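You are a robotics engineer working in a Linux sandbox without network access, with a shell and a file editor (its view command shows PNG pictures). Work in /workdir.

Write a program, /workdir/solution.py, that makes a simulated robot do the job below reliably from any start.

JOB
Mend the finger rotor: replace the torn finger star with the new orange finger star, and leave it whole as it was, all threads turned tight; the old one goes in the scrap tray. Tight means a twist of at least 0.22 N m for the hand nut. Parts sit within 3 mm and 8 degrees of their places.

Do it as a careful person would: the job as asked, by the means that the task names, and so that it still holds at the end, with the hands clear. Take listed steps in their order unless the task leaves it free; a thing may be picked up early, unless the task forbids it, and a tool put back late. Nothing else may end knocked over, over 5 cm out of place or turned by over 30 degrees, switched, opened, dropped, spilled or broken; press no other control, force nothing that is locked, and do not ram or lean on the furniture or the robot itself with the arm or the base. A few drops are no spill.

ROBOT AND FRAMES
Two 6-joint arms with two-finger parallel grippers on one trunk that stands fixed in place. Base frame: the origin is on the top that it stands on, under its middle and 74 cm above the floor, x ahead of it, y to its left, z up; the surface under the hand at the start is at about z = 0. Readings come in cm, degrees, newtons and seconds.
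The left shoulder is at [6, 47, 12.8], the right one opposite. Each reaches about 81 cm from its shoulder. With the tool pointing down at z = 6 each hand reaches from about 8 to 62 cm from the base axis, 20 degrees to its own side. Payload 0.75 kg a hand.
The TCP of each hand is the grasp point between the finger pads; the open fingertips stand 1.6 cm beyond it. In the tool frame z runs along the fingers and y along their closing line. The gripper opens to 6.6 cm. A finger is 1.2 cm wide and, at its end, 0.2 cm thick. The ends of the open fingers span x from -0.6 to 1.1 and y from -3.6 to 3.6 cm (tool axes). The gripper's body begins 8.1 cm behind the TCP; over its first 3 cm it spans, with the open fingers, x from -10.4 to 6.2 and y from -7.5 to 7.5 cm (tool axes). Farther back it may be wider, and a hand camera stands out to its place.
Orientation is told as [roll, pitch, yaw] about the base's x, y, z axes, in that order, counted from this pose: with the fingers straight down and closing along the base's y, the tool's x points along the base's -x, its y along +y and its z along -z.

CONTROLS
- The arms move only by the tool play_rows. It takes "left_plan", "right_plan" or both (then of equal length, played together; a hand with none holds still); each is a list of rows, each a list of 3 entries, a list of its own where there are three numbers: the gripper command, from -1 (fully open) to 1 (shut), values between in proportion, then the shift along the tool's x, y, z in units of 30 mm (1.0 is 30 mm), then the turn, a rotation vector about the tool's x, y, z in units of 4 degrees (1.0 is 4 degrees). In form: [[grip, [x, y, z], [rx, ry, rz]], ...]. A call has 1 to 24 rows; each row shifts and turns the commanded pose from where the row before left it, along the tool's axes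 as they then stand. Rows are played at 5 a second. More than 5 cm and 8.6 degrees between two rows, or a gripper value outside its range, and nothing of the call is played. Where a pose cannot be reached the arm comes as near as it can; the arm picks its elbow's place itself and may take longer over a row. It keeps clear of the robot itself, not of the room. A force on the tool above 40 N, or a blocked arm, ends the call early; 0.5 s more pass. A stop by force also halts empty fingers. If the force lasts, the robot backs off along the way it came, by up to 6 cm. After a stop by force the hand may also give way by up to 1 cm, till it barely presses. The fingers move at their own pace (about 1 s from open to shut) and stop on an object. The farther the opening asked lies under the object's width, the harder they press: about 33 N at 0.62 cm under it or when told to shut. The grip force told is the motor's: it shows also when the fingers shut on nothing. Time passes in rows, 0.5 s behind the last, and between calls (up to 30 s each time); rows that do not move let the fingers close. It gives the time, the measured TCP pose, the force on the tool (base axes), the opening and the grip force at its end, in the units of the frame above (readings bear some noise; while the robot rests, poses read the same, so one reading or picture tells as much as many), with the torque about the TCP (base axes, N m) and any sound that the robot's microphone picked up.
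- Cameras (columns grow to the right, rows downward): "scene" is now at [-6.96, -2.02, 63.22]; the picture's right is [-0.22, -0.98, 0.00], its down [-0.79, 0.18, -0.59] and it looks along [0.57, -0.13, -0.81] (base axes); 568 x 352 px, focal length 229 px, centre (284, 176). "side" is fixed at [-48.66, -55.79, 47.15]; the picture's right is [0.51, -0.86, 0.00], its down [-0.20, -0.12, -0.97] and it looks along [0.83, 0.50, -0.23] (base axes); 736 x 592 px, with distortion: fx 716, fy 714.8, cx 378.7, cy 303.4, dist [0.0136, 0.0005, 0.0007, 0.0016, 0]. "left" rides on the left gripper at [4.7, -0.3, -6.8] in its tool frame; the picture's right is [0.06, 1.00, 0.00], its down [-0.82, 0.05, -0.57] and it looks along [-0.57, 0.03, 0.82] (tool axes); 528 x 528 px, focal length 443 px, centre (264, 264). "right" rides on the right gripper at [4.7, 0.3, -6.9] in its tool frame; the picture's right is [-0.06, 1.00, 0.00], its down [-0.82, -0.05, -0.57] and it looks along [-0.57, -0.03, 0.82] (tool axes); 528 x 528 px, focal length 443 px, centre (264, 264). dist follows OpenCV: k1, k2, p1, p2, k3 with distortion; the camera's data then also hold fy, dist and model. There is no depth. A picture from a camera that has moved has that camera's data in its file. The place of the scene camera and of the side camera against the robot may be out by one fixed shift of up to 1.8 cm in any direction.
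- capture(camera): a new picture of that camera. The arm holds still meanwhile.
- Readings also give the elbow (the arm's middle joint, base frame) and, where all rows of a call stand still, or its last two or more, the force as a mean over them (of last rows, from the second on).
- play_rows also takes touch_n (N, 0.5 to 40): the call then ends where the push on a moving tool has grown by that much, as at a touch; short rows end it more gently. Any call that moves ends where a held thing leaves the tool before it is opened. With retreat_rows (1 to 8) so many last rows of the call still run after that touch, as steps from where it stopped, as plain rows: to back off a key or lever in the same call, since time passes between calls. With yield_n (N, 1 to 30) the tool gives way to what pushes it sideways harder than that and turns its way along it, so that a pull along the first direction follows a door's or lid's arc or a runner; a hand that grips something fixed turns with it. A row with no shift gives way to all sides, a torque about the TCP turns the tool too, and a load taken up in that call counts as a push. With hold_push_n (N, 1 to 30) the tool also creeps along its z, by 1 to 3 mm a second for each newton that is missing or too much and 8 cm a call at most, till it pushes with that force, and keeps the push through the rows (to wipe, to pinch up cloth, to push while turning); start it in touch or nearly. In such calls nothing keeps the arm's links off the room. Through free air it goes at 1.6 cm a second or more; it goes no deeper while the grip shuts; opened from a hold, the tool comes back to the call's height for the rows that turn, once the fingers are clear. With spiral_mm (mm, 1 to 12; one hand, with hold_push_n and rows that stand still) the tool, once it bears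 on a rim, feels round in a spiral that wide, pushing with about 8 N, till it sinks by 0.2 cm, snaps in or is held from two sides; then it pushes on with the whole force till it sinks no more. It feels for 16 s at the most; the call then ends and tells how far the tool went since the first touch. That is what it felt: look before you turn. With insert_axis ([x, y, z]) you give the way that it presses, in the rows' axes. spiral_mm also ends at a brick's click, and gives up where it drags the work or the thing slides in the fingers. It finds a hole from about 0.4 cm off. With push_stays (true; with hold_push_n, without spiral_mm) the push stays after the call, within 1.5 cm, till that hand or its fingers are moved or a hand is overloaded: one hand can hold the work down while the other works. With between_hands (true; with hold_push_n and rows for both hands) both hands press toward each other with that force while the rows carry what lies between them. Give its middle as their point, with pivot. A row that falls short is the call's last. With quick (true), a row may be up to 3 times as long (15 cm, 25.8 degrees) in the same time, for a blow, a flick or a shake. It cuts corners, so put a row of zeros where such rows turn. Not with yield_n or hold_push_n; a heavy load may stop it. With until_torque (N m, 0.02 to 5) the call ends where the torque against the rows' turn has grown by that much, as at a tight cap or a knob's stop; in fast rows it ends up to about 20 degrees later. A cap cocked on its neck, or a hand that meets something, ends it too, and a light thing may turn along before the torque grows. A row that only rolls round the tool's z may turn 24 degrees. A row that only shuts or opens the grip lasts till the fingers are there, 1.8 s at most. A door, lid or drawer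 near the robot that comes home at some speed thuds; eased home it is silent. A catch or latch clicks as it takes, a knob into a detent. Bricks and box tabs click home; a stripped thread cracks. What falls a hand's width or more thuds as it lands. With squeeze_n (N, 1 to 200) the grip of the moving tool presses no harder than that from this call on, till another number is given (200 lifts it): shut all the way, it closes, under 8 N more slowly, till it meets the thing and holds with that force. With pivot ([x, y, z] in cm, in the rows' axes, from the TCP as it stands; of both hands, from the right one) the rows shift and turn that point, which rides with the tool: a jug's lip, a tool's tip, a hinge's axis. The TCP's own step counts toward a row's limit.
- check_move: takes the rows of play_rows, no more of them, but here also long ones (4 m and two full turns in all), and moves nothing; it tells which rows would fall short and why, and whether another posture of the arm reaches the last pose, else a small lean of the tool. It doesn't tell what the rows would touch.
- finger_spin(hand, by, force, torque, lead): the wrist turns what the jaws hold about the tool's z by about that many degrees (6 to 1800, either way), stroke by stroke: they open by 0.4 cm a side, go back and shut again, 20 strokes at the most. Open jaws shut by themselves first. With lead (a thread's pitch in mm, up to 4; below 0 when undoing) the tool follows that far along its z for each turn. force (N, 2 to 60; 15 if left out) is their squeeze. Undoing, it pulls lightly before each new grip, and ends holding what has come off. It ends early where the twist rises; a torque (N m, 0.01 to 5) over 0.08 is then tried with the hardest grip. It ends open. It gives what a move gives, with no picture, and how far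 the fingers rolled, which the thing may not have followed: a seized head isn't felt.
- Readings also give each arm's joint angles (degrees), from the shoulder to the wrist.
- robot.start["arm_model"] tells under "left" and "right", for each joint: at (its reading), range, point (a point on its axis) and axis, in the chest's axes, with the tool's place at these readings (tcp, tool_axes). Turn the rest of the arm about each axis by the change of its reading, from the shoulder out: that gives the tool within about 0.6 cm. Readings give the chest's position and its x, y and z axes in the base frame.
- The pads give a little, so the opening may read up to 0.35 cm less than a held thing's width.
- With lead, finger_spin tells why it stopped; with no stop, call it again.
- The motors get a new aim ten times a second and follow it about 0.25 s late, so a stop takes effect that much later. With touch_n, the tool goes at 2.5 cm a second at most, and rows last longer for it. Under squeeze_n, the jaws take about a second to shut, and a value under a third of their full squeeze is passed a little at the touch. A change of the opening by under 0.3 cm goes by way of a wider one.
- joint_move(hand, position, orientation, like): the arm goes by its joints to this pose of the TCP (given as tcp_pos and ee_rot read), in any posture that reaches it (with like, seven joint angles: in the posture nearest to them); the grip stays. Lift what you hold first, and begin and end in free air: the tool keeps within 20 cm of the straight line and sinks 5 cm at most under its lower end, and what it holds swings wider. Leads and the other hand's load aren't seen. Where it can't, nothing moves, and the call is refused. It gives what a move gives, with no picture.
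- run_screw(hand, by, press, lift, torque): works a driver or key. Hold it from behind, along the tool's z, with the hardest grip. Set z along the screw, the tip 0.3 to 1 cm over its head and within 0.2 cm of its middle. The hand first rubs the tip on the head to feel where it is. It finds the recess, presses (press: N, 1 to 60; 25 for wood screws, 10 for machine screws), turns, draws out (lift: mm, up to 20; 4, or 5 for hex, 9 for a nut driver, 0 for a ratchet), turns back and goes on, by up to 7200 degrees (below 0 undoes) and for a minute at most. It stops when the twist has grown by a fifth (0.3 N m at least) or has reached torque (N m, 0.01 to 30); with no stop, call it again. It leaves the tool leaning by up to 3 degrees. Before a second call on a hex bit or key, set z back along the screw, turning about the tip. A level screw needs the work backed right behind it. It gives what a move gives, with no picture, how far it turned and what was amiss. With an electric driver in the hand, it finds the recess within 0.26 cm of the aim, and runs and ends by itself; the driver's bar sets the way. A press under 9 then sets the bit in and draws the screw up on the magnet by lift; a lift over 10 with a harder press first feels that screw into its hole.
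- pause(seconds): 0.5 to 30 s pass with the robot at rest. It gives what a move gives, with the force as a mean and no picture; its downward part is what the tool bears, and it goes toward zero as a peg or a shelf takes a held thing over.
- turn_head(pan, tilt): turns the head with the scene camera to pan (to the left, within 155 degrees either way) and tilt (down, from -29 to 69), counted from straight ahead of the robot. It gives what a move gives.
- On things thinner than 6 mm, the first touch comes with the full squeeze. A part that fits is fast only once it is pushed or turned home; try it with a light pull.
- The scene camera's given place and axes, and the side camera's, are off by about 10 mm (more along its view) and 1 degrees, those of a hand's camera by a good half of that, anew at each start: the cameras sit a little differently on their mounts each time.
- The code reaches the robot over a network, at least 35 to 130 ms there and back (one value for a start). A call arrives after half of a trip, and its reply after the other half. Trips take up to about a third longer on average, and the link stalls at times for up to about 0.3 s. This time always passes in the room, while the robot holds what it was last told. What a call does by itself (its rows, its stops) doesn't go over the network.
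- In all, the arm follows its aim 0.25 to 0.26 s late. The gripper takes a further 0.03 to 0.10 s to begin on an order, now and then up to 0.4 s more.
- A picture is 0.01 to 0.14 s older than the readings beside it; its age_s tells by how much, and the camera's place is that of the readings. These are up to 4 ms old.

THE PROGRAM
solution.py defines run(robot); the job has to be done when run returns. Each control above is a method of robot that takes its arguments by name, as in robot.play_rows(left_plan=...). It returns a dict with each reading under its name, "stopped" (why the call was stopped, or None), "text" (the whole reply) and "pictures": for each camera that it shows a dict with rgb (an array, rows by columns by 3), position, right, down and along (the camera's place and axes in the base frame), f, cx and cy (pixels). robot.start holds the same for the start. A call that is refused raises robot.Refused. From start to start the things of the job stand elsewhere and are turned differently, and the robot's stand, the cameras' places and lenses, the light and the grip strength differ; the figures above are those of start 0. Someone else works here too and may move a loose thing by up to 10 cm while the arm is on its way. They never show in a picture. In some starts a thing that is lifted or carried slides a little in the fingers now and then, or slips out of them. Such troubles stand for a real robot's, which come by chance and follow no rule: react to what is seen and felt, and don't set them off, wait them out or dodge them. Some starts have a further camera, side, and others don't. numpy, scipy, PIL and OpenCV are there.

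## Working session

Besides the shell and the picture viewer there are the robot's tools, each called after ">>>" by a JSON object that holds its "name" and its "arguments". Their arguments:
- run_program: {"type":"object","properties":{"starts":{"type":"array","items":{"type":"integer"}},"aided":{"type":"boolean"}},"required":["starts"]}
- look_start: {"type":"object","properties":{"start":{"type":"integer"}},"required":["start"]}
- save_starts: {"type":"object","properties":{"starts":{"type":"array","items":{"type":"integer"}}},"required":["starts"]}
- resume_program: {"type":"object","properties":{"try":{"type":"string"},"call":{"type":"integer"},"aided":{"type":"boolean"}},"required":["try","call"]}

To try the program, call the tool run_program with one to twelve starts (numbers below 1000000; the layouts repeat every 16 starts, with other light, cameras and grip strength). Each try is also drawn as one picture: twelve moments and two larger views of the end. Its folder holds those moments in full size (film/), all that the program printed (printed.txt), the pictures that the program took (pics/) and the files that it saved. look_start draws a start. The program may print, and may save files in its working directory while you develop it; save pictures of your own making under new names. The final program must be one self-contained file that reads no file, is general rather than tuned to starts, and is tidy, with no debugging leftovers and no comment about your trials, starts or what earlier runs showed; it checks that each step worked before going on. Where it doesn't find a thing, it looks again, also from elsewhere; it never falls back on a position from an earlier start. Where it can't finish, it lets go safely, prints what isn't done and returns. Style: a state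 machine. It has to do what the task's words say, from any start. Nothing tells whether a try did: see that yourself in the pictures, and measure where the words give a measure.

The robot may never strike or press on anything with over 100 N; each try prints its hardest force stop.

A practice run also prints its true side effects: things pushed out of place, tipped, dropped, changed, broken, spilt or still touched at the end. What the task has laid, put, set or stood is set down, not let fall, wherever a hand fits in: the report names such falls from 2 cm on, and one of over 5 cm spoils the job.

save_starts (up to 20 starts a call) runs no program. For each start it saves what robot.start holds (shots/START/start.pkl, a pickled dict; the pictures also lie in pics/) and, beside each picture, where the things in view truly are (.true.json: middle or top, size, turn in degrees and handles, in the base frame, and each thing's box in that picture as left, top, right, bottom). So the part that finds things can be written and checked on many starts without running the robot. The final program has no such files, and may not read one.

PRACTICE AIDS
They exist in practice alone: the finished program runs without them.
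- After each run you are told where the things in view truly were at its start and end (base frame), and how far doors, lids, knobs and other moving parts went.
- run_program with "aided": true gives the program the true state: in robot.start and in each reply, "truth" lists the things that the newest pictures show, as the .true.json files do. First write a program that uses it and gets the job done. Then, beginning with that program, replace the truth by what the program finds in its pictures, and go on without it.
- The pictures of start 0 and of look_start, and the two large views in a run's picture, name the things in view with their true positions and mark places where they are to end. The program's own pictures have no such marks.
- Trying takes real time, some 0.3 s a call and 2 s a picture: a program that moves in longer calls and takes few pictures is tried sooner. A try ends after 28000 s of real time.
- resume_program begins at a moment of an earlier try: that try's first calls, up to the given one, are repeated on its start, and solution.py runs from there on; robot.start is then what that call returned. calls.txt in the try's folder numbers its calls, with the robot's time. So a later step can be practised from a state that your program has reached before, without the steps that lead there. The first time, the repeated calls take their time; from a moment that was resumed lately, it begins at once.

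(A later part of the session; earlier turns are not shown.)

```bash
cd /workdir; cat src/p3_vision.py
```

```text
# ------------------------------------------------------------------ vision
# An item is a list of shapes with a pose; a model is a list of items.

Fit = namedtuple("Fit", "pose quality count covariance")


class Picture:
    """A white-balanced picture with a tint for each pixel, and the camera's pose."""

    def __init__(self, shot, camera):
        self.f, self.centre = shot["f"], np.array([shot["cx"], shot["cy"]]) - 0.5
        self.camera = camera
        rgb = shot["rgb"].astype(np.float32)
        some = rgb[::4, ::4].reshape(-1, 3)
        top = some.max(1)
        grey = some[(top > 50) & (top < 245) & (top - some.min(1) < 0.25 * top)]
        white = np.median(grey, 0) if len(grey) > 100 else np.float32(140)
        self.rgb = cv2.GaussianBlur(rgb / white, (0, 0), 0.7)
        self.hue, saturation, value = cv2.split(cv2.cvtColor(self.rgb, cv2.COLOR_RGB2HSV))
        chroma = saturation * value
        vivid = (saturation > 0.4) & (chroma >= 0.12)
        self.tint = np.zeros(value.shape, np.uint8)
        self.tint[(saturation < 0.3) & (value >= 0.5)] = PALE
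        self.tint[(value < 0.5) & (chroma < 0.12)] = DARK
        for tint, low, high in ((RED, -1, 11), (WARM, 11, 42), (GREEN, 95, 165), (BLUE, 190, 240), (RED, 345, 361)):
            self.tint[vivid & (self.hue >= low) & (self.hue < high)] = tint
        self.size = np.array(value.shape[::-1])

    @staticmethod
    def told_pose(shot):
        axes = np.array([shot["right"], shot["down"], shot["along"]]).T
        return pose(shot["position"], Rotation.from_matrix(axes).as_matrix())

    @property
    def eye(self):
        return self.camera[:3, 3]

    def project(self, points):
        local = apply(inv(self.camera), points)
        return local[..., :2] / np.maximum(local[..., 2:], 0.5) * self.f + self.centre

    def ground(self, pixels, z):
        """Where the sight lines through the pixels meet the height z."""
        flat = (np.asarray(pixels, float) - self.centre) / self.f
        sight = np.concatenate([flat, np.ones_like(flat[..., :1])], -1) @ self.camera[:3, :3].T
        return self.eye + sight * ((z - self.eye[2]) / np.minimum(sight[..., 2:], -1e-3))

    def within(self, pixels, margin=0):
        return ((pixels >= margin) & (pixels <= self.size - 1 - margin)).all(-1)

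    def lookup(self, image, pixels):
        """An image's values at the pixels, zero outside."""
        at = np.rint(pixels).clip(0, self.size - 1).astype(int)
        return image[at[..., 1], at[..., 0]] * self.within(pixels)

    def mask(self, tint, blur):
        return cv2.GaussianBlur((self.tint == tint).astype(np.float32), (0, 0), blur)

    def directions(self, points, tangents, outs):
        """Pixels of outline samples, with their unit tangents and outward normals."""
        pixels = self.project(points)
        tangent = unit(self.project(points + 0.01 * tangents) - pixels)
        normal = np.c_[tangent[:, 1], -tangent[:, 0]]
        normal *= np.sign(((self.project(points + 0.01 * outs) - pixels) * normal).sum(1))[:, None]
        return pixels, tangent, normal

    def nearest_edges(self, pixels, tangent, normal, tints, reach):
        """For each sample the offset of the likeliest edge along its normal, and a weight."""
        steps = np.arange(-reach - 3, reach + 4.0)
        grid = (pixels[:, None] + steps[:, None] * normal[:, None]).astype(np.float32)
        aside = tangent[:, None].astype(np.float32)
        profile = sum(cv2.remap(self.rgb, grid + k * aside, None, cv2.INTER_LINEAR,
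                                borderMode=cv2.BORDER_REPLICATE) for k in (-1, 0, 1)) / 3
        seen = cv2.remap(self.tint, grid, None, cv2.INTER_NEAREST, borderMode=cv2.BORDER_REPLICATE)
        slope = np.linalg.norm(profile[:, 2:] - profile[:, :-2], axis=2)
        before, here, after = slope[:, 1:-3], slope[:, 2:-2], slope[:, 3:-1]
        wanted = tints[:, None]
        suits = np.where(wanted == ANY, 0.6, (seen[:, :-6] == wanted) * np.where(seen[:, 6:] == wanted, 0.25, 1))
        score = ((here >= before) & (here >= after) & (here > 0.04)) * suits * np.minimum(here, 0.35)
        score *= np.exp(-0.5 * (steps[3:-3] / reach) ** 2)
        best = np.arange(len(pixels)), score.argmax(1)
        a, b, c = before[best], here[best], after[best]
        offset = steps[best[1] + 3] + (0.5 * (a - c) / np.minimum(a - 2 * b + c, -1e-6)).clip(-1, 1)
        return offset, np.clip(score[best] / 0.2, 0, 1)


def placed(model, T):
    return [(shapes, T @ where) for shapes, where in model]


def hidden(model, eye, points):
    covered = np.zeros(len(points), bool)
    for shapes, T in model:
        local_eye, local = apply(inv(T), eye), apply(inv(T), points)
        for shape in shapes:
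            covered |= shape.hides(local_eye, local)
    return covered


def outline(model, eye, blockers=()):
    """The outline samples of a model that neither it nor the blockers hide."""
    singles = [([shape], T) for shapes, T in model for shape in shapes]
    found, owners = Outline(), []
    for k, ((shape,), T) in enumerate(singles):
        points, tangents, outs, tints = shape.edges(apply(inv(T), eye))
        found.rows.append((apply(T, points), tangents @ T[:3, :3].T, outs @ T[:3, :3].T, tints))
        owners += [k] * len(points)
    columns, owners = found.arrays(), np.array(owners)
    covered = hidden(blockers, eye, columns[0])
    for k, single in enumerate(singles):
        covered |= hidden([single], eye, columns[0]) & (owners != k)
    return [column[~covered] for column in columns]


def fit(picture, model, T, sigma, reaches=(8, 5, 3, 2, 2), blockers=(), height=0.0):
    """Refine the model's pose T on the picture's edges.

    sigma says how far the pose may be off, about the point so high on the model's axis.
    The quality is the share of the visible outline that lies on edges.
    """
    pivot, prior, x = apply(T, height * UP), np.diag(1 / np.square(sigma)), np.zeros(6)
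    for reach in reaches:
        points, tangents, outs, tints = outline(placed(model, twist(x, pivot) @ T), picture.eye, blockers)
        pixels, tangent, normal = picture.directions(points, tangents, outs)
        local = apply(inv(picture.camera), points)
        keep = picture.within(pixels, 4) & (local[:, 2] > 2)
        if keep.sum() < 10:
            return Fit(T, 0.0, 0, np.linalg.inv(prior))
        points, local, normal = points[keep], local[keep], normal[keep]
        offset, weight = picture.nearest_edges(pixels[keep], tangent[keep], normal, tints[keep], reach)
        pull = np.c_[normal, -(normal * local[:, :2]).sum(1) / local[:, 2]] * picture.f / local[:, 2:]
        pull = pull @ picture.camera[:3, :3].T
        J, step = np.c_[pull, np.cross(points - pivot - x[:3], pull)], np.zeros(6)
        for scale in (reach, reach / 2, max(0.6, reach / 4), max(0.6, reach / 4)):
            w = weight / (1 + ((offset - J @ step) / scale) ** 2) ** 2 / 1.5 ** 2
            information = J.T @ (J * w[:, None]) + prior
            step = np.linalg.solve(information, J.T @ (w * offset) - prior @ x)
        x = np.r_[x[:3] + step[:3], Rotation.from_matrix(turn(step[3:]) @ turn(x[3:])).as_rotvec()]
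    good = (weight > 0.1) & (np.abs(offset - J @ step) < 1.2)
    return Fit(twist(x, pivot) @ T, good.mean(), int(good.sum()), np.linalg.inv(information))


def grid(*axes):
    return np.stack(np.meshgrid(*axes, indexing="ij"), -1).reshape(-1, len(axes))


def span(half, step):
    return np.arange(-half, half + step / 2, step)


def colour_probes(model):
    """Points in the coloured bodies of a model, with their tints."""
    points, tints = [], []
    for shapes, T in model:
        for shape in shapes:
            if isinstance(shape, Rod):
                inside = shape.spine(np.linspace(2.5, shape.length - 0.2, 7))
            elif shape.tint == BLUE:
                inside = shape.lifted(0.93 * shape.rim(shape.corners)[0][::2], shape.high)
            else:
                continue
            points.append(apply(T, inside))
            tints += [shape.tint] * len(inside)
    return np.vstack(points), np.array(tints)


def sweep(picture, model, T, shifts, yaws, blur):
    """The shift and turn of the model that puts most of it on its colours, with that share."""
    points, tints = colour_probes(model)
    masks = {tint: picture.mask(tint, blur) for tint in set(tints)}
    best = (-1.0, T)
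    for yaw in yaws:
        turned = T @ upright((0, 0, 0), yaw)
        pixels = picture.project(apply(turned, points) + shifts[:, None])
        score = sum(picture.lookup(mask, pixels[:, tints == tint]).sum(1) for tint, mask in masks.items())
        if score.max() / len(points) > best[0]:
            best = (score.max() / len(points), shifted(turned, shifts[score.argmax()]))
    return best


def fit_mount(picture, opening):
    """The fit of the jaws in a hand's picture whose camera pose is given in the tool frame."""
    model = [(jaws(opening), pose())]
    points, tangents, outs, _ = outline(model, picture.eye)
    normal = picture.directions(points, tangents, outs)[2]
    shifts = grid(span(1.6, 0.1), span(1.6, 0.1), span(2.25, 0.25)) @ picture.camera[:3, :3].T
    pixels, dark = picture.project(points[::2] + shifts[:, None]), picture.mask(DARK, 3)
    inner, outer = pixels - 5 * normal[::2], pixels + 5 * normal[::2]
    score = ((picture.lookup(dark, inner) - picture.lookup(dark, outer)) * picture.within(outer)).sum(1)
    return fit(picture, model, pose(shifts[score.argmax()]), spread(1, 1, 1, 1), (12, 8, 5, 3, 2, 2))
```

```bash
cd /workdir; cat src/p3b_find.py src/p4_arm.py
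```

```text
# ------------------------------------------------------------------ finders
# They redraw a picture as seen from above and slide a pattern over it.

CELL = 0.2
PLAN_X, PLAN_Y = np.arange(-12, 68, CELL), np.arange(-64, 64, CELL)


def plan_view(picture, image, z):
    """The image laid on the height z; its rows run along x and its columns along y."""
    points = grid(PLAN_X, PLAN_Y, [z])
    pixels = picture.project(points)
    seen = picture.within(pixels) & ((points - picture.eye) @ picture.camera[:3, 2] > 1)
    shape = len(PLAN_X), len(PLAN_Y)
    view = cv2.remap(image, pixels.astype(np.float32).reshape(*shape, 2), None, cv2.INTER_LINEAR,
                     borderMode=cv2.BORDER_REPLICATE)
    return view, seen.reshape(shape)


def pattern_plane(radius):
    """The cells round a pattern's middle, as complex numbers."""
    steps = np.arange(-round(radius / CELL), round(radius / CELL) + 1) * CELL
    return steps[:, None] + 1j * steps


def slide(view, pattern):
    return cv2.filter2D(view.astype(np.float32), -1, pattern.astype(np.float32), borderType=cv2.BORDER_CONSTANT)


def balanced(inside, outside):
    return inside / inside.sum() - outside / outside.sum()


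def peaks(scores, yaws, count):
    """The best places in score maps that stand for the yaws, as (score, pose)."""
    best, which, found = np.max(scores, 0), np.argmax(scores, 0), []
    for _ in range(count):
        i, j = np.unravel_index(best.argmax(), best.shape)
        found.append((best[i, j], upright((PLAN_X[i], PLAN_Y[j], 0), yaws[which[i, j]])))
        cv2.circle(best, (int(j), int(i)), int(3 / CELL), -9, -1)
    return found


def matches(view, radius, yaws, pattern, count=1):
    """The best places for a pattern, which tells its inside and its outside among the cells round it."""
    plane = pattern_plane(radius)
    return peaks([slide(view, balanced(*pattern(plane * np.exp(-1j * yaw)))) for yaw in yaws], yaws, count)


def star_places(picture, kind, count):
    def pattern(cells):
        r = np.abs(cells)
        aside = r * np.abs(np.sin(wrap(np.angle(cells / complex(*kind.shapes[1].way[:2])), 60 * DEG)))
        return (aside < 0.45) & (r < 7.4), (aside > 1) & (r > 3.5) & (r < 9)

    view, seen = plan_view(picture, picture.mask(kind.tint, 0.6), Rod.HEIGHT)
    return matches(view * seen, 9, np.arange(0, 60, 4) * DEG, pattern, count)


def disc_places(picture, kind, count):
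    body = kind.shapes[0]
    grey = cv2.GaussianBlur(picture.rgb.mean(2), (0, 0), 0.6)
    view, seen = plan_view(picture, grey, body.high)
    along_x, along_y = np.gradient(cv2.GaussianBlur(view, (0, 0), 0.7))
    slope = (along_x + 1j * along_y) * seen
    field = slope ** 2 / (np.abs(slope) ** 2 + 0.012 ** 2)
    plane = pattern_plane(3.4)
    r, outer, bore = np.abs(plane), *(np.linalg.norm(rim, axis=1).mean() for rim in (body.corners, body.bore))
    rims = np.exp(-((r - outer) / CELL) ** 2) + (kind.tint == PALE) * np.exp(-((r - bore) / CELL) ** 2)
    pattern = rims / rims.sum() * np.exp(2j * np.angle(plane))
    score = slide(field.real, pattern.real) + slide(field.imag, pattern.imag)
    face = (r > bore + 0.2) & (r < outer - 0.2)
    score *= slide(plan_view(picture, picture.mask(kind.tint, 0.6), body.high)[0] * seen, face / face.sum())
    return peaks([score], [0.0], count)


def likely_places(picture, name, count=4):
    """Where a part may lie on the table, best first."""
    kind = KINDS[name]
    is_star = len(kind.shapes) > 2
    found = (star_places if is_star else disc_places)(picture, kind, count)
    return [T for score, T in found if score > 0.25]


def find_tray(picture):
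    """The scrap tray's pose, or None."""
    def pattern(cells):
        out = np.maximum(np.abs(cells.real), np.abs(cells.imag)) - TRAY_SIDE / 2
        return (out < 0) & (out > -2.5), (out > 0) & (out < 2.5)

    view, seen = plan_view(picture, picture.mask(RED, 0.6), TRAY_RIM / 2)
    (score, T), = matches((view - 0.5) * seen, 18, np.arange(-45, 45, 5) * DEG, pattern)
    return fit(picture, [(TRAY, pose())], T, spread(1.5, 0.05, 0.1, 6), (14, 8, 5, 3)).pose if score > 0.4 else None


def find_leaflet(picture):
    """The pose of the middle of the leaflet's lower edge, with x to its back; or None."""
    def pattern(cells):
        band, beyond = np.abs(cells.real) < 4, np.abs(cells.imag) - LEAFLET_WIDTH / 2
        return band & (cells.real > 0) & (beyond < 0), band & (beyond < 5) & ((cells.real < 0) | (beyond > 1.5))

    view, seen = plan_view(picture, cv2.morphologyEx(picture.rgb.mean(2), cv2.MORPH_CLOSE, np.ones((5, 5))), 0)
    table = np.median(view[seen & (PLAN_X[:, None] > 0)])
    paper = (view / table - 1).clip(0, 0.25) / 0.25
    (score, T), = matches(paper * seen * (PLAN_X[:, None] > 20), 27, span(45, 3) * DEG, pattern)
    return T if score > 0.35 else None


def find_rotor(picture):
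    """The whole rotor's pose in a picture of the table, or None."""
    view, seen = plan_view(picture, picture.mask(BLUE, 0.6), 1.2)
    green = plan_view(picture, picture.mask(GREEN, 0.6), 7.6)[0] * seen
    r = np.abs(pattern_plane(14))
    score = slide(view * seen, balanced(r < 7, (r > 10) & (r < 14))) * slide(green, (r < 8) / (r < 8).sum())
    (_, T), = peaks([score], [0.0], 1)
    model = rotor_model(TORN)
    _, T = sweep(picture, model, T, grid(span(5, 0.5), span(5, 0.5), [0]), np.arange(-90, 90, 5) * DEG, 1.5)
    _, T = sweep(picture, model, T, grid(span(1, 0.25), span(1, 0.25), span(3, 1)), span(4, 2) * DEG, 1)
    found = fit(picture, model, T, spread(1, 1.5, 1.5, 3), (3, 2, 2), height=8)
    return found.pose if found.quality > 0.4 else None


def blots(picture, balls):
    """A mask of the balls (x, y, z, radius) in the picture."""
    mask = np.zeros(picture.tint.shape, np.uint8)
    depths = (balls[:, :3] - picture.eye) @ picture.camera[:3, 2]
    for pixel, depth, radius in zip(picture.project(balls[:, :3]), depths, balls[:, 3]):
        if depth > radius:
            stretch = np.hypot(1, np.linalg.norm(pixel - picture.centre) / picture.f)
            cv2.circle(mask, tuple(int(c) for c in pixel), int(radius / depth * picture.f * min(stretch, 1.5)), 1, -1)
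    return mask


# -------------------------------------------------------------------- arms

class Trouble(Exception):
    """A step did not work."""


class Chain:
    """The kinematics of one arm, as the robot's own model gives them."""

    def __init__(self, start, side):
        model = start["arm_model"][side]
        self.moving = [k for k, (low, high) in enumerate(model["range"]) if high > low]
        chest = pose(start["chest position"], Rotation.from_matrix(np.array(start["chest axes"]).T).as_matrix())
        self.rest = np.radians(model["at"])[self.moving]
        self.limits = np.radians(model["range"])[self.moving]
        self.points = apply(chest, model["point"])[self.moving]
        self.axes = unit(np.array(model["axis"])[self.moving]) @ chest[:3, :3].T
        self.tool = chest @ pose(model["tcp"], Rotation.from_matrix(np.array(model["tool_axes"]).T).as_matrix())
        self.shoulder = self.points[1]
        self.upper, self.fore, self.hand = (np.linalg.norm(b - a) for a, b in (
            self.points[[1, 2]], self.points[[2, 4]], (self.points[4], self.tool[:3, 3])))
        self.rest_angles = self.planar(self.tool)

    def forward(self, q):
        """The tool's pose and the Jacobian at the joint angles q."""
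        T, points, axes = np.eye(4), [], []
        for point, axis, R in zip(self.points, self.axes, turn(self.axes * (q - self.rest)[:, None])):
            points.append(apply(T, point))
            axes.append(T[:3, :3] @ axis)
            T = T @ pose(point - R @ point, R)
        T = T @ self.tool
        return T, np.c_[np.cross(axes, T[:3, 3] - np.array(points)), axes].T

    def planar(self, T):
        """Joint angles for a tool that points about down, each up to a constant; None out of reach."""
        upper, fore = self.upper, self.fore
        wrist = T[:3, 3] - self.hand * T[:3, 2] - self.shoulder
        reach = np.linalg.norm(wrist)
        if reach > upper + fore - 0.3 or np.hypot(*wrist[:2]) < 12:
            return None
        bearing = np.arctan2(wrist[1], wrist[0])
        bend = np.arccos((reach ** 2 - upper ** 2 - fore ** 2) / (2 * upper * fore))
        lean = np.arccos(wrist[2] / reach) - np.arctan2(fore * np.sin(bend), upper + fore * np.cos(bend))
        pitch = np.arctan2(T[:3, 2] @ heading(bearing), T[2, 2]) % (2 * np.pi)
        return np.array([bearing * np.sign(self.axes[0, 2]), lean, bend, 0, pitch - lean - bend,
                         (yaw_of(T) - bearing) * np.sign(self.axes[5, 2])])

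    def guess(self, T, margin=4 * DEG):
        """Joint angles near those of the pose; None where the arm cannot take it."""
        angles = self.planar(T)
        if angles is None:
            return None
        q = wrap(self.rest + angles - self.rest_angles)
        if abs(T[:3, 2] @ heading(self.bearing(T[:3, 3]) + np.pi / 2)) > 0.05:
            q = self.solve(T, q)
        return q if ((q > self.limits[:, 0] + margin) & (q < self.limits[:, 1] - margin)).all() else None

    def bearing(self, p):
        return np.arctan2(*(p - self.shoulder)[1::-1])

    def ceiling(self, T):
        """The greatest height to which the tool can be raised from the pose."""
        hand = self.hand * T[:3, 2]
        room = (self.upper + self.fore - 0.9) ** 2 - np.square((T[:3, 3] - hand - self.shoulder)[:2]).sum()
        return self.shoulder[2] + np.sqrt(room) + hand[2] if room > 0 else -np.inf

    def bones(self, T):
        """The shoulder, the elbow, the wrist and the TCP."""
        wrist = T[:3, 3] - self.hand * T[:3, 2]
        way, reach = unit(wrist - self.shoulder), np.linalg.norm(wrist - self.shoulder)
        along = min((reach ** 2 + self.upper ** 2 - self.fore ** 2) / (2 * reach), self.upper)
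        elbow = self.shoulder + along * way + np.sqrt(self.upper ** 2 - along ** 2) * unit(UP - way[2] * way)
        return np.array([self.shoulder, elbow, wrist, T[:3, 3]])

    def solve(self, T, q):
        for _ in range(20):
            now, J = self.forward(q)
            error = difference(T, now)
            if np.abs(error).max() < 1e-4:
                break
            step = np.linalg.solve(J.T @ J + 1e-6 * np.eye(6), J.T @ error)
            q = q + step * min(1, 0.3 / np.abs(step).max())
        return q


class Arm:
    """One arm, moved in true poses.

    The joints' zero errors and the camera's mount come from the calibration. Friction gives each
    joint a dead band; its aim within that band is tracked, and the slack is taken up ahead of a move.
    """
    DEAD_BAND = np.array([0.17, 1.1, 0.42, 0.2, 0.3, 0.33]) * DEG
    STIFFNESS = np.array([1.5, 1.6, 2.9, 0.25, 0.75, 0.12]) / DEG
    FELT_SHARE = np.array([0.3, 0.45, 0.4, 0, 0.3, 0])
    FELT_BIAS = np.array([0, -0.3, 0, 0, 0, 0]) * DEG
    FULL_OPENING = 6.6

    def __init__(self, robot, side):
        self.robot, self.side, self.chain = robot, side, Chain(robot.start, side)
        self.note(robot.start)
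        self.zero_error, self.aim, self.grip = np.zeros(6), self.q, -1.0
        self.told_mount = inv(self.chain.forward(self.q)[0]) @ Picture.told_pose(robot.start["pictures"][side])
        self.mount = self.told_mount
        self.load, self.in_hand = None, None

    def note(self, reply):
        """Take in the readings of a reply."""
        side, self.reply = self.side, reply
        axes = Rotation.from_euler("xyz", reply[side + "_ee_rot"], degrees=True).as_matrix() @ TOOL_DOWN
        angles = np.radians(reply[side + "_joint angles"])[self.chain.moving]
        self.q = self.chain.solve(pose(reply[side + "_tcp_pos"], axes), angles)
        self.opening = reply[side + "_width"]
        self.force, self.torque = (np.array(reply[side + name]) for name in ("_ft_force", "_ft_torque"))

    def felt_slack(self):
        """How far the joints' aims lie from their angles, judged by the motors' torques."""
        T, J = self.chain.forward(self.q)
        at_wrist = J[:3, :3] + np.cross(J[3:, :3].T, -self.chain.hand * T[:3, 2]).T
        return -np.r_[self.force @ at_wrist / 100, self.torque @ J[3:, 3:]] / self.STIFFNESS - self.FELT_BIAS

    def take_as_free(self):
        """An arm that touches nothing is within the dead bands of its aims."""
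        tracked, felt = np.clip([self.aim - self.q, self.felt_slack()], -self.DEAD_BAND, self.DEAD_BAND)
        self.aim = self.q + tracked + self.FELT_SHARE * (felt - tracked)

    def command_for(self, aim):
        """The pose to command so that the joints, which sag under the arm's weight, take this aim."""
        shoulder, _, wrist, _ = self.chain.bones(self.chain.forward(aim)[0])
        sag = np.array([0, 0.15 + 0.023 * np.hypot(*(wrist - shoulder)[:2]), 0.4, 0, 0, 0]) * DEG
        return self.chain.forward(aim - sag)[0]

    @property
    def tool(self):
        return self.chain.forward(self.q + self.zero_error)[0]

    @property
    def carried(self):
        """The pose of the load."""
        return self.tool @ self.in_hand

    @property
    def jaws(self):
        return [(jaws(self.opening), self.tool)]

    @property
    def blockers(self):
        """What the hand and its load hide from the camera."""
        return self.jaws + ([(KINDS[self.load].shapes, self.carried)] if self.load else [])

    def reaches(self, T):
        return T[2, 3] <= self.chain.ceiling(T) and self.chain.guess(T) is not None

    def joints_for(self, T):
        q = self.chain.guess(T, margin=0)
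        if q is None:
            raise Trouble(f"the {self.side} arm cannot reach {np.round(T[:3, 3], 1)}")
        return self.chain.solve(T, q) - self.zero_error

    def look(self):
        shot = self.robot.capture(camera=self.side)["pictures"][self.side]
        return Picture(shot, self.tool @ self.mount)

    def still(self, rows):
        return [[self.grip, [0, 0, 0], [0, 0, 0]]] * rows

    def play(self, rows, **options):
        """Gives why the call was stopped, if so."""
        self.note(self.robot.play_rows(**{self.side + "_plan": rows}, **options))
        if self.reply["stopped"]:
            self.aim = self.q + self.felt_slack()
        return self.reply["stopped"]

    def take_aims(self, aims, rest):
        """Give the joints these aims in turn, then stand still for some rows."""
        rows, commands = [], [self.command_for(aim) for aim in [self.aim] + aims]
        for A, B in zip(commands, commands[1:]):
            step = difference(inv(A) @ B, pose())
            n = int(np.ceil(max(np.linalg.norm(step[:3]) / 4.9, np.linalg.norm(step[3:]) / (8.4 * DEG), 1e-6)))
            rows += [[self.grip, (step[:3] / 3 / n).tolist(), (step[3:] / (4 * DEG) / n).tolist()]] * n
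        rows += self.still(rest)
        self.aim = aims[-1]
        for k in range(0, len(rows), 24):
            if self.play(rows[k:k + 24]):
                raise Trouble(f"the {self.side} arm was {self.reply['stopped']}")

    def drive(self, path):
        """Take the joints through a list of angles, one row each."""
        aims, slack = [], self.aim - self.q
        for last, q in zip([self.q] + path, path):
            slack = np.clip(slack + (q - last) * self.DEAD_BAND / (0.02 * DEG), -self.DEAD_BAND, self.DEAD_BAND)
            aims.append(q + slack)
        self.take_aims(aims, rest=1)
        self.take_as_free()

    def move(self, T, step=3.5):
        """Go straight to the pose, by so much a row."""
        here, goal = self.tool, self.joints_for(T)
        distance = np.linalg.norm(T[:3, 3] - here[:3, 3])
        some = [self.chain.forward(self.q + (goal - self.q) * u)[0] for u in np.linspace(0, 1, 5)]
        swing = sum(np.linalg.norm(difference(A, B)[3:]) for A, B in zip(some, some[1:]))
        n = int(np.ceil(max(distance / step, swing / (7.2 * DEG), 1e-6)))
        path = []
        for u in np.arange(1, n + 1) / n:
            q = self.q + (goal - self.q) * u + self.zero_error
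            on_line = pose(here[:3, 3] + (T[:3, 3] - here[:3, 3]) * u, self.chain.forward(q)[0][:3, :3])
            path.append(self.chain.solve(on_line, q) - self.zero_error)
        self.drive(path)

    def glide(self, poses):
        """Go through closely spaced poses, leaving out those that a row can span."""
        kept = [self.tool]
        for T, following in zip(poses, poses[1:]):
            step = difference(following, kept[-1])
            if np.linalg.norm(step[:3]) > 3.5 or np.linalg.norm(step[3:]) > 7.5 * DEG:
                kept.append(T)
        self.drive([self.joints_for(T) for T in kept[1:] + poses[-1:]])

    def settle(self, T, tolerance, ahead, tries=8):
        """Creep up on the pose until the point so far ahead of the TCP is within the tolerance.

        Joints that have little to do are left at rest, and the others make up for them.
        """
        target = T @ pose(ahead * UP)
        for _ in range(tries):
            now, J = self.chain.forward(self.q + self.zero_error)
            error = difference(target, now @ pose(ahead * UP)) / tolerance
            if np.abs(error).max() <= 1:
                return
            J[:3] += np.cross(J[3:].T, ahead * now[:3, 2]).T
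            J /= tolerance[:, None]
            free, step = list(range(6)), np.linalg.solve(J, error)
            for joint in (1, 2, 5, 0, 3, 4):
                fewer = [k for k in free if k != joint]
                trial = np.zeros(6)
                trial[fewer] = np.linalg.lstsq(J[:, fewer], error, rcond=None)[0] if fewer else []
                if np.abs(error - J @ trial).max() < 0.6:
                    free, step = fewer, trial
            self.drive([self.q + step])

    def bear(self, push):
        """Bear down with so many newtons (below zero: pull up), by the shoulder alone. Gives the rise."""
        height, slack = self.tool[2, 3], np.zeros(6)
        lever = -self.chain.forward(self.q)[1][2, 1] / 100
        slack[1] = np.sign(push) * self.DEAD_BAND[1] + push * lever / self.STIFFNESS[1]
        self.take_aims([self.q + slack], rest=2)
        return self.tool[2, 3] - height

    def carry_to(self, height, step):
        """Take the load straight up or down till its underside is at this height."""
        self.move(shifted(self.tool, (height - self.carried[2, 3]) * UP), step)

    def touch_down(self, height):
        """Bear down lightly till the load stands at about this height, and take the push off again."""
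        for _ in range(4):
            if self.bear(3) > -0.1 or self.carried[2, 3] < height + 0.05:
                break
        self.bear(0)

    def roll_room(self, way):
        """How far the hand can still turn that way, with its sign."""
        return self.chain.limits[5, int(way > 0)] - way * 12 * DEG - self.q[5]

    def roll(self, angle, step=24 * DEG, **options):
        """Turn the hand about its own axis, anticlockwise as seen from above. Gives why it stopped early, if so."""
        n = int(np.ceil(abs(angle) / step))
        for k in range(0, n, 24):
            rows = [[self.grip, [0, 0, 0], [0, 0, float(-angle / n / (4 * DEG))]]] * min(24, n - k)
            self.aim = self.aim + np.eye(6)[5] * angle / n * len(rows)
            if self.play(rows, **options):
                break
        return self.reply["stopped"] if n else None

    def set_jaws(self, opening):
        self.grip = float(np.clip(1 - 2 * opening / self.FULL_OPENING, -1, 1))
        self.play(self.still(1))

    def open_jaws(self, opening):
        self.set_jaws(opening)
        self.take_as_free()


class Calibration:
    """Joint zero errors, camera mounts and the rotor's pose, from pictures of the jaws and the rotor."""
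    PRIOR = np.r_[np.array([1.2, 0.6, 0.6, 2.5, 2.0, 2.5]) * DEG, spread(0.7, 0.7, 0.4, 0.4)]

    def __init__(self, arms, rotor):
        self.arms, self.rough_rotor, self.rotor = arms, rotor, rotor
        self.x, self.sights = np.zeros(3 + 12 * len(arms)), []

    def unpack(self, x, arm):
        own = x[3 + 12 * self.arms.index(arm):][:12]
        rotor = self.rough_rotor @ upright((x[0], x[1], 0), x[2])
        return rotor, own[:6], arm.told_mount @ twist(own[6:])

    def add(self, arm, picture, found, height=None):
        """Add a fit of the rotor (about the point so high on its axis), or of the jaws."""
        floor = spread(0.01, 0.01, 0.1, 0.1) if height is None else spread(0.03, 0.03, 0.08, 0.08)
        weight = np.linalg.inv(np.linalg.cholesky(found.covariance + np.diag(floor ** 2)))
        self.sights.append((arm, arm.q, inv(picture.camera) @ found.pose, height, weight))
        self.x = least_squares(self.misfit, self.x, loss="soft_l1", f_scale=3, max_nfev=12).x
        for each in self.arms:
            self.rotor, each.zero_error, each.mount = self.unpack(self.x, each)

    def misfit(self, x):
        rows = [x / np.r_[3, 3, 10 * DEG, np.tile(self.PRIOR, len(self.arms))]]
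        for arm, q, seen, height, weight in self.sights:
            rotor, zero_error, mount = self.unpack(x, arm)
            if height is None:
                rows.append(weight @ difference(mount @ seen, pose()))
            else:
                camera, up = arm.chain.forward(q + zero_error)[0] @ mount, pose(height * UP)
                rows.append(weight @ difference(camera @ seen @ up, rotor @ up))
        return np.concatenate(rows)
```

```bash
cd /workdir; cat src/p5_bench.py; cat dev/harness.py; cat dev/t11.py
```

```text
# -------------------------------------------------------------------- bench

STAR_REACH = 7.9
PITCHES = (0, -15, 15, -30, 30)


def posts_of(model):
    """Upright cylinders (x, y, radius, top) that stand for a model."""
    rows = []
    for shapes, T in model:
        for shape in shapes:
            if isinstance(shape, Rod):
                rows += [(x, y, 0.6, z + 0.55) for x, y, z in apply(T, shape.spine(np.linspace(2.6, 7.1, 5)))]
                continue
            middle = shape.corners.mean(0)
            radius = np.linalg.norm(shape.corners - middle, axis=1).max()
            if radius < 3:
                x, y, z = apply(T, np.r_[middle, (shape.low + shape.high) / 2])
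                half, sine = (shape.high - shape.low) / 2, np.sin(tilt_of(T))
                rows.append((x, y, radius + half * sine, z + half * abs(T[2, 2]) + radius * sine))
            else:
                rim = np.vstack([shape.rim(shape.corners)[0][::2], shape.corners])
                rows += [(x, y, 0.2, z) for x, y, z in apply(T, shape.lifted(rim, shape.high))]
    return np.array(rows)


def leaflet_posts(T):
    """Upright cylinders that stand for the leaflet, which leans back from its lower edge."""
    foot = grid(np.arange(0, LEAFLET_DEPTH + 1, 2.0), span(LEAFLET_WIDTH / 2, 2.1), [0.0])
    tops = np.minimum(LEAFLET_SLOPE * (foot[:, 0] + 1.5), LEAFLET_HEIGHT)
    return np.c_[apply(T, foot)[:, :2], np.full(len(foot), 2.2), tops]


def balls_of(kind):
    """Balls (x, y, z, radius) round the underside of a part."""
    body = kind.shapes[0]
    rim = Prism.lifted(circle(np.linalg.norm(body.corners, axis=1).max() - 0.5, 12), 0.5)
    fingers = [rod.spine(np.linspace(2.6, 7.1, 5)) for rod in kind.shapes if isinstance(rod, Rod)]
    points = np.vstack([rim, 0.5 * UP] + fingers)
    return np.c_[points, np.full(len(points), 0.55)]


@functools.lru_cache
def hand_balls(opening):
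    """Balls round a gripper's fingers, camera and body, in its tool frame."""
    rows = []
    for up in np.linspace(0.15, 9.7, 9):
        xs = np.linspace(Jaw.FAR - Jaw.FAR_SLOPE * up, Jaw.NEAR + Jaw.NEAR_SLOPE * up, 2 + int(up / 3))
        ys = opening / 2 + np.array([Jaw.INNER_SLOPE * up, Jaw.THICK + Jaw.OUTER_SLOPE * up])
        rows.append(grid(xs, np.r_[ys, -ys], [Jaw.TIP - up], [0.15]))
    rows.append(grid(np.linspace(3.5, 7.5, 3), np.linspace(-2, 2, 3), [-5.7], [1.0]))
    rows.append(grid(np.linspace(-9.4, 5.2, 9), np.linspace(-6.5, 6.5, 8), [-9.1], [1.0]))
    return np.vstack(rows + [grid([0], [0], [-14, -17, -20], [4.5])])


def moved_balls(T, balls):
    return np.c_[apply(T, balls[:, :3]), balls[:, 3]]


def around(T, obstacles):
    """Which obstacles are near enough to matter to a hand in the pose T."""
    return np.linalg.norm(obstacles[:, :2] - T[:2, 3], axis=1) - obstacles[:, 2] < 28


def open_for(name):
    return min(KINDS[name].width + 2.0, Arm.FULL_OPENING)


def shut_for(name):
    """An opening that gives the full squeeze, yet keeps the jaws off the shaft should the part slip out."""
    return KINDS[name].width - 1.3


def holds(arm, name):
    """Whether the jaws stand at about the part's width."""
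    return abs(arm.opening - KINDS[name].width) < 0.75


def grips_on(name, T, pitches=(0,)):
    """The tool poses in which the jaws can take a part that lies so, pitched by so many degrees."""
    kind = KINDS[name]
    return [T @ upright(kind.pinch * UP, yaw * DEG) @ pose(R=turn((0, pitch * DEG, 0))) @ tool_down(Jaw.TIP * UP, 0)
            for pitch in pitches for yaw in range(0, 360, 60 if kind.hexed else 30)]


class Bench:
    """What is known of the things on the table, and the room that they leave the hands."""
    CELLS = grid(np.arange(0, 62, 1.5), np.arange(-58, 58, 1.5), [0.0])

    def __init__(self, arms):
        self.arms, self.stack = arms, list(TORN)
        self.loose = {}  # the poses of the parts on the table; None for one that is missing
        self.last_seen = {}
        self.rotor = self.tray = self.leaflet = None
        self.cluttered = np.zeros(len(self.CELLS), bool)

    def note_part(self, name, T):
        self.loose[name] = self.last_seen[name] = T
        self.cluttered &= np.linalg.norm(self.CELLS - T[:3, 3], axis=1) > KINDS[name].radius + 4.5

    def lose(self, name, T):
        """Note that a part, last known to be at T, has yet to be seen again."""
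        self.loose[name], self.last_seen[name] = None, T

    def is_vacant(self, T, name):
        """Whether a part seen at T cannot be the rotor or another part that is known."""
        others = [S for other, S in self.loose.items() if other != name and S is not None]
        return all(apart(T, S) > 3 for S in others) and apart(T, self.rotor) > 6

    def in_tray(self, name):
        T = self.loose.get(name)
        return T is not None and apart(T, self.tray) < 4.5 and T[2, 3] < TRAY_FLOOR + 1

    def model(self, but=None):
        """The known things."""
        things = placed(rotor_model(self.stack) + [(SHAFT, pose())], self.rotor)
        things += [(KINDS[name].shapes, T) for name, T in self.loose.items() if name != but and T is not None]
        return things + ([] if self.tray is None else [(TRAY, self.tray)])

    def posts(self, but=None):
        trunk = [(0, 0, 5.5, 10), (0, 0, 3.5, 60)]
        shoulders = [(*arm.chain.shoulder[:2], *size) for arm in self.arms for size in ((13, 3), (9, 15))]
        leaflet = [] if self.leaflet is None else [leaflet_posts(self.leaflet)]
        return np.vstack([trunk, shoulders, posts_of(self.model(but))] + leaflet)

    def obstacles(self, but=None):
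        """The known things, and whatever else was seen on the table."""
        top = LEAFLET_HEIGHT if self.leaflet is None else 9
        return np.vstack([self.posts(but), self.CELLS[self.cluttered][:, [0, 1, 2, 2]] + (0, 0, 0.7, top)])

    def map_clutter(self, picture):
        """Note where the picture shows something other than bare table and known things."""
        balls = [(x, y, z, radius + 2) for x, y, radius, top in self.posts() if top < 30
                 for z in np.arange(0, top + 1, 2.0)]
        balls.append((*self.tray[:3, 3], 0.6 * TRAY_SIDE))
        for arm in self.arms:
            bones = arm.chain.bones(arm.tool)
            balls += [(*p, 9) for a, b in zip(bones, bones[1:]) for p in np.linspace(a, b, 10)]
        grey = cv2.GaussianBlur(picture.rgb.mean(2), (0, 0), 1)
        busy = (np.hypot(*np.gradient(grey)) > 0.035) | (picture.tint != PALE)
        pixels = picture.project(self.CELLS)
        seen = picture.lookup(1 - blots(picture, np.array(balls)), pixels) > 0
        self.cluttered[seen] = picture.lookup(cv2.dilate(busy.astype(np.uint8), np.ones((3, 3))), pixels)[seen] > 0

    @staticmethod
    def encounters(arm, T, opening, obstacles, laden=False):
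        """For each ball round the hand in the pose T and each obstacle near it: the gap between them
        as seen from above, and how far the hand would have to rise for the ball to pass over."""
        _, elbow, wrist, _ = arm.chain.bones(T)
        balls = [moved_balls(T, hand_balls(round(opening, 1))), np.c_[np.linspace(wrist, elbow, 7), np.full(7, 4.0)]]
        if laden:
            balls.append(moved_balls(T @ arm.in_hand, balls_of(KINDS[arm.load])))
        x, y, z, radius = np.vstack(balls).T[:, :, None]
        ox, oy, width, top = obstacles[around(T, obstacles)].T
        return np.hypot(x - ox, y - oy) - radius - width, top - z + radius

    def elbow_room(self, arm, T, opening, obstacles):
        """How near the hand in this pose comes to anything that it does not pass over."""
        if moved_balls(T, hand_balls(round(opening, 1)))[:, 2].min() < 0.2:
            return -1.0
        gap, rise = self.encounters(arm, T, opening, obstacles)
        return gap[rise > -0.8].min(initial=9)

    def ratings(self, arm, poses, opening, obstacles, retreat=5.5 * UP):
        """For each pose of the hand: high for room, an upright hand and little turning; -inf if it will not do."""
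        rated = np.full(len(poses), -np.inf)
        for k, T in enumerate(poses):
            if arm.reaches(T) and arm.reaches(shifted(T, retreat)):
                room, roll = self.elbow_room(arm, T, opening, obstacles), arm.chain.guess(T)[5]
                if room > 0.3:
                    rated[k] = (min(room, 3) + 5 * min(room - 1.3, 0) - 0.2 * abs(roll - arm.q[5]) - 0.2 * abs(roll)
                                - np.linalg.norm(lean_of(T)) / (6 * DEG))
        return rated

    def way_out(self, name, T):
        """The shift that gets a part lying at T out from under the rotor's fingers."""
        lacking = STAR_REACH + KINDS[name].radius + 0.4 - apart(T, self.rotor)
        return max(lacking, 0) * unit((T - self.rotor)[:3, 3] * (1, 1, 0))

    def best_grip(self, arm, name, T):
        """The best pose in which the arm can take the part lying at T, with its rating."""
        poses = grips_on(name, T, PITCHES)
        rated = self.ratings(arm, poses, open_for(name), self.obstacles(name), self.way_out(name, T) + 5.5 * UP)
        return rated.max(), poses[rated.argmax()]

    def route(self, arm, goal):
        """Poses that take the hand across to over the goal, as low as things allow; or None."""
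        start, obstacles = arm.tool, self.obstacles()
        a, b = start[:3, 3], goal[:3, 3]
        # what the hand is close to already, and cannot rise over, must not bar its way out
        gap, rise = self.encounters(arm, start, arm.opening, obstacles, bool(arm.load))
        gap = np.where(a[2] + rise + 0.3 > arm.chain.ceiling(start), gap, np.inf).min(0)
        obstacles[around(start, obstacles), 2] -= (0.6 - gap).clip(min=0)
        rolled = (arm.chain.guess(goal, margin=0)[5] - arm.q[5]) * np.sign(arm.chain.axes[5, 2])
        about = rolled + arm.chain.bearing(b) - arm.chain.bearing(a)
        swing = about + wrap(yaw_of(goal) - yaw_of(start) - about)
        tipping = lean_of(goal) - lean_of(start)
        lowest = 4 + Jaw.TIP + (KINDS[arm.load].pinch if arm.load else 0)
        aside = np.cross(UP, unit((b - a) * (1, 1, 0)))
        for margin, bow, turning in itertools.product((1.8, 0.3), (0, 8, -8, 16, -16), ((0, 1), (0.5, 1), (0, 0.5))):
            length = apart(start, goal) + 2 * abs(bow)
            turns = np.hypot(swing, np.linalg.norm(tipping)) / np.ptp(turning)
            u = np.linspace(0, 1, 2 + int(max(length / 1.5, turns / (7 * DEG))))
            points = a + np.outer(u, b - a) + np.outer(bow * np.sin(np.pi * u), aside)
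            poses = [tool_down(p, yaw_of(start) + swing * k, lean_of(start) + tipping * k)
                     for p, k in zip(points, np.interp(u, turning, (0, 1)))]
            ceiling = np.array([arm.chain.ceiling(T) for T in poses])
            if ceiling.min() < min(lowest, a[2] - 0.5):
                continue
            floor = points[:, 2] + [rise[gap < margin].max(initial=-99) + min(margin, 1.5) for gap, rise in (
                self.encounters(arm, T, arm.opening, obstacles, bool(arm.load)) for T in poses)]
            ramp = (floor - 1.5 * (np.abs(u - u[:, None]) * max(length, 6) - 1.5).clip(min=0)).max(1)
            heights = np.minimum(np.maximum(np.maximum(ramp, points[:, 2]), lowest), ceiling)
            poses = [at_height(T, z) for T, z in zip(poses, heights)]
            if (floor <= ceiling).all() and all(arm.chain.guess(T, margin=0) is not None for T in poses):
                return poses
        return None

    def can_go(self, arm, T):
        return (arm.reaches(T) and self.elbow_room(arm, T, arm.opening, self.obstacles()) > 1.5
                and self.route(arm, T) is not None)

    def travel(self, arm, goal):
        poses = self.route(arm, goal) if arm.reaches(goal) else None
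        if poses is None:
            raise Trouble(f"the {arm.side} hand has no free way to {np.round(goal[:3, 3], 1)}")
        if poses[0][2, 3] > arm.tool[2, 3] + 0.3:
            arm.move(poses[0], step=2)
        arm.glide(poses[1:])
        if poses[-1][2, 3] > goal[2, 3] + 0.05:
            arm.move(goal, step=2.5)

    def best_stand(self, giver, taker, p):
        """The best pose for the giver's load at the point p, for the taker to fetch it from; with its rating."""
        name, obstacles = giver.load, self.obstacles()
        stands = [upright(p, yaw * DEG) for yaw in range(0, 360, 15)]
        rated = self.ratings(giver, [T @ inv(giver.in_hand) for T in stands], open_for(name), obstacles)
        if taker and rated.max() > -np.inf:
            fetching = [self.best_grip(taker, name, T)[0] for T in stands[:4]]
            rated = np.minimum(rated, np.tile(fetching, 6)) + 0.2 * rated
        return rated.max(), stands[rated.argmax()]

    def free_stand(self, giver, taker, near):
        """A pose on bare table for the giver's load, from which the taker can fetch it; with its rating."""
        kind, obstacles = KINDS[giver.load], self.obstacles()
        spots = grid(np.arange(2, 56.0), np.arange(-44, 45.0), [0.0])
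        far = {arm: np.linalg.norm((spots - arm.chain.shoulder)[:, :2], axis=1) for arm in self.arms}
        stretch = np.maximum(far[giver], far[taker])
        room = (np.linalg.norm(spots[:, None, :2] - obstacles[:, :2], axis=2) - obstacles[:, 2]).min(1) - kind.radius
        room[np.abs(apply(inv(self.tray), spots)).max(1) < TRAY_SIDE / 2] = -1
        cost = np.linalg.norm(spots - near, axis=1) + 12 * ((2.5 if kind.radius > 7 else 7.5) - room).clip(min=0)
        cost += 8 * (stretch - 57).clip(min=0)
        if giver is taker:  # keep out of the strip that both arms reach
            cost += 3 * (66 + kind.radius - np.maximum(*far.values())).clip(min=0)
        cost[(room < 0.8) | (stretch > 66)] = np.inf
        best = (-np.inf, None)
        for _ in range(12):
            if np.isinf(cost.min()) or best[0] > 1.5:
                break
            p = spots[cost.argmin()]
            best = max(best, self.best_stand(giver, taker, p), key=lambda rated: rated[0])
            cost[np.linalg.norm(spots - p, axis=1) < 2.5] = np.inf
        return best


# ======================================================= development harness
import pickle, time, traceback, os
np.set_printoptions(precision=2, suppress=True, linewidth=200)
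_log = []
_notes = open("notes.txt", "w")
_replay = pickle.load(open('/workdir/runs/%s/log.pkl' % REPLAY[0], 'rb'))[:REPLAY[1] + 1] if 'REPLAY' in globals() else []
def dbg(*a):
    print('[%d]' % (len(_log) - 1), *a, file=_notes, flush=True)
def d6(A, B):
    return difference(A, B) * [1, 1, 1, 1 / DEG, 1 / DEG, 1 / DEG]
def p6(T):
    return d6(T, pose())
class _Log:
    def __init__(s, robot):
        s.robot, s.start, s.Refused = robot, _replay[0][2] if _replay else robot.start, robot.Refused
        _log.append(('start', {}, s.start))
    def __getattr__(s, n):
        def f(**kw):
            if len(_log) < len(_replay):
                assert _replay[len(_log)][0] == n, ('replay differs', len(_log), n)
                _log.append(_replay[len(_log)]); return _log[-1][2]
            r = getattr(s.robot, n)(**kw); _log.append((n, kw, r))
            side = kw.get('hand') or ('left' if 'left_plan' in kw else 'right' if 'right_plan' in kw else None)
            if side and n != 'check_move':
                extra = [l for l in r['text'].split('\n') if not l.startswith(('time', 'left_', 'right_', 'chest', 'head', 'left joints', 'right joints'))]
                dbg('   .', '' if n == 'play_rows' else n, side[0], len(kw.get(side + '_plan', [])), {k: v for k, v in kw.items() if not k.endswith('_plan') and k != 'hand'} or '', 't', r['time'], r[side + '_tcp_pos'], r[side + '_ee_rot'],
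                    'F', r[side + '_ft_force'], 'T', r[side + '_ft_torque'], 'w', r[side + '_width'], r[side + '_grasp_force'], 'STOP ' + str(r['stopped']) if r['stopped'] else '', [e for e in extra if not e.startswith('stopped')] or '')
            return r
        return f
_run = run
def run(robot):
    t = time.time()
    try:
        _run(_Log(robot))
    except Exception:
        dbg(traceback.format_exc()); print(traceback.format_exc()[-600:])
    dbg('real %.0f s, cpu %.0f s' % (time.time() - t, time.process_time()))
    pickle.dump(_log, open('log.pkl', 'wb'))
def tr(name):
    n = {'new star': 'orange finger star', 'green star': 'green finger star', 'torn star': 'torn finger star'}.get(name, name)
    return [(t['centre'], t['yaw'], t['tilt']) for t in _log[-1][2].get('truth', []) if t['name'] == n and not (abs(t['centre'][0] - 23.5) < .2 and t['centre'][2] < 10.5 and t['centre'][2] > 4)]
"""dry run of the planning: the real state machine with perfect arms and eyes"""
exec(open('/workdir/dev/lib.py').read())
import warnings; warnings.simplefilter('error',RuntimeWarning)
class R:
    class Refused(Exception): pass
def dbg(*a): pass
def tr(n): return ''
def put(arm,T): arm.q=arm.aim=arm.joints_for(T)
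Arm.move=lambda s,T,step=0: put(s,T)
Arm.glide=lambda s,ps: [put(s,T) for T in ps[-1:]]
Arm.settle=lambda *a,**k: None
def _jaws(s,o): s.opening=o or KINDS[job.part].width
Arm.set_jaws=_jaws
Arm.touch_down=lambda s,h: s.carry_to(h,1)
class Dry(Job):
    def look_over(s): s.stand_aside()
    def overviews(s): yield pic
    def sight_on_table(s,arm,name,T): s.bench.note_part(name,T); return T
    def sight_on_shaft(s,arm,name,h): return s.bench.rotor@pose(h[0]*UP)
    def sight_rotor(s,*a): return s.bench.rotor
    def check_load(s,arm): s.needs_new_grip|=sits_askew(arm)
    def unscrew(s): s.lift_off_shaft(s.grip_on_shaft(way=1)); return s.deliver
    def screw_on(s): s.offer_to_shaft(s.arm,-1); s.let_go(s.arm); s.arm.move(at_height(s.arm.tool,CLEAR_OF_SHAFT)); s.bench.stack.append(NUT); s.tight=True; return s.choose
    def set_down(s,arm,st):
        out.append('%s %s>%d,%d'%(arm.load[:3],arm.side[0],*st[:2,3].round())); Job.set_down(s,arm,st)
    def pick_up(s):
        if s.part in('new star','torn star'): out.append('get %s %s'%(s.part[:3],['%.1f'%s.bench.best_grip(a,s.part,s.bench.loose[s.part])[0] for a in s.arms]))
        return Job.pick_up(s)
    def survey(s): return s.choose
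_print=print
for s in sys.argv[1:]:
    s,*mv=s.split(':'); s=int(s)
    r=R(); r.start=d=pickle.load(open(f'shots/{s}/start.pkl','rb')); pic=Picture(d['pictures']['scene'],Picture.told_pose(d['pictures']['scene']))
    job=Dry(r); b=job.bench
    f=find_rotor(pic); rot=pose((23.5,0 if s==3 else 5,0))
    f2=fit(pic,rotor_model(TORN),shifted(rot,f[:3,3]-rot[:3,3]),spread(1.5,1.5,1,1),(3,2,2),height=8)
    pic.camera=rot@inv(f2.pose)@pic.camera; b.rotor=rot; b.tray=find_tray(pic); b.leaflet=find_leaflet(pic); b.map_clutter(pic); b.note_part('new star',likely_places(pic,'new star')[0])
    if mv: b.note_part('new star',shifted(b.loose['new star'],(*map(float,mv),0)))
    out=['new at %d,%d'%tuple(b.loose['new star'][:2,3].round())]; t=time.time()
    print=lambda *a: out.append(' '.join(map(str,a))[:60].replace('The rotor is mended, its nut is tight and the torn star lies','OK'))
    job.run()
    _print(s,' | '.join(o for o in out if o[:3] not in('han','pre','gre','spa')).replace("'",''),'%.1f'%(time.time()-t),flush=True)
```

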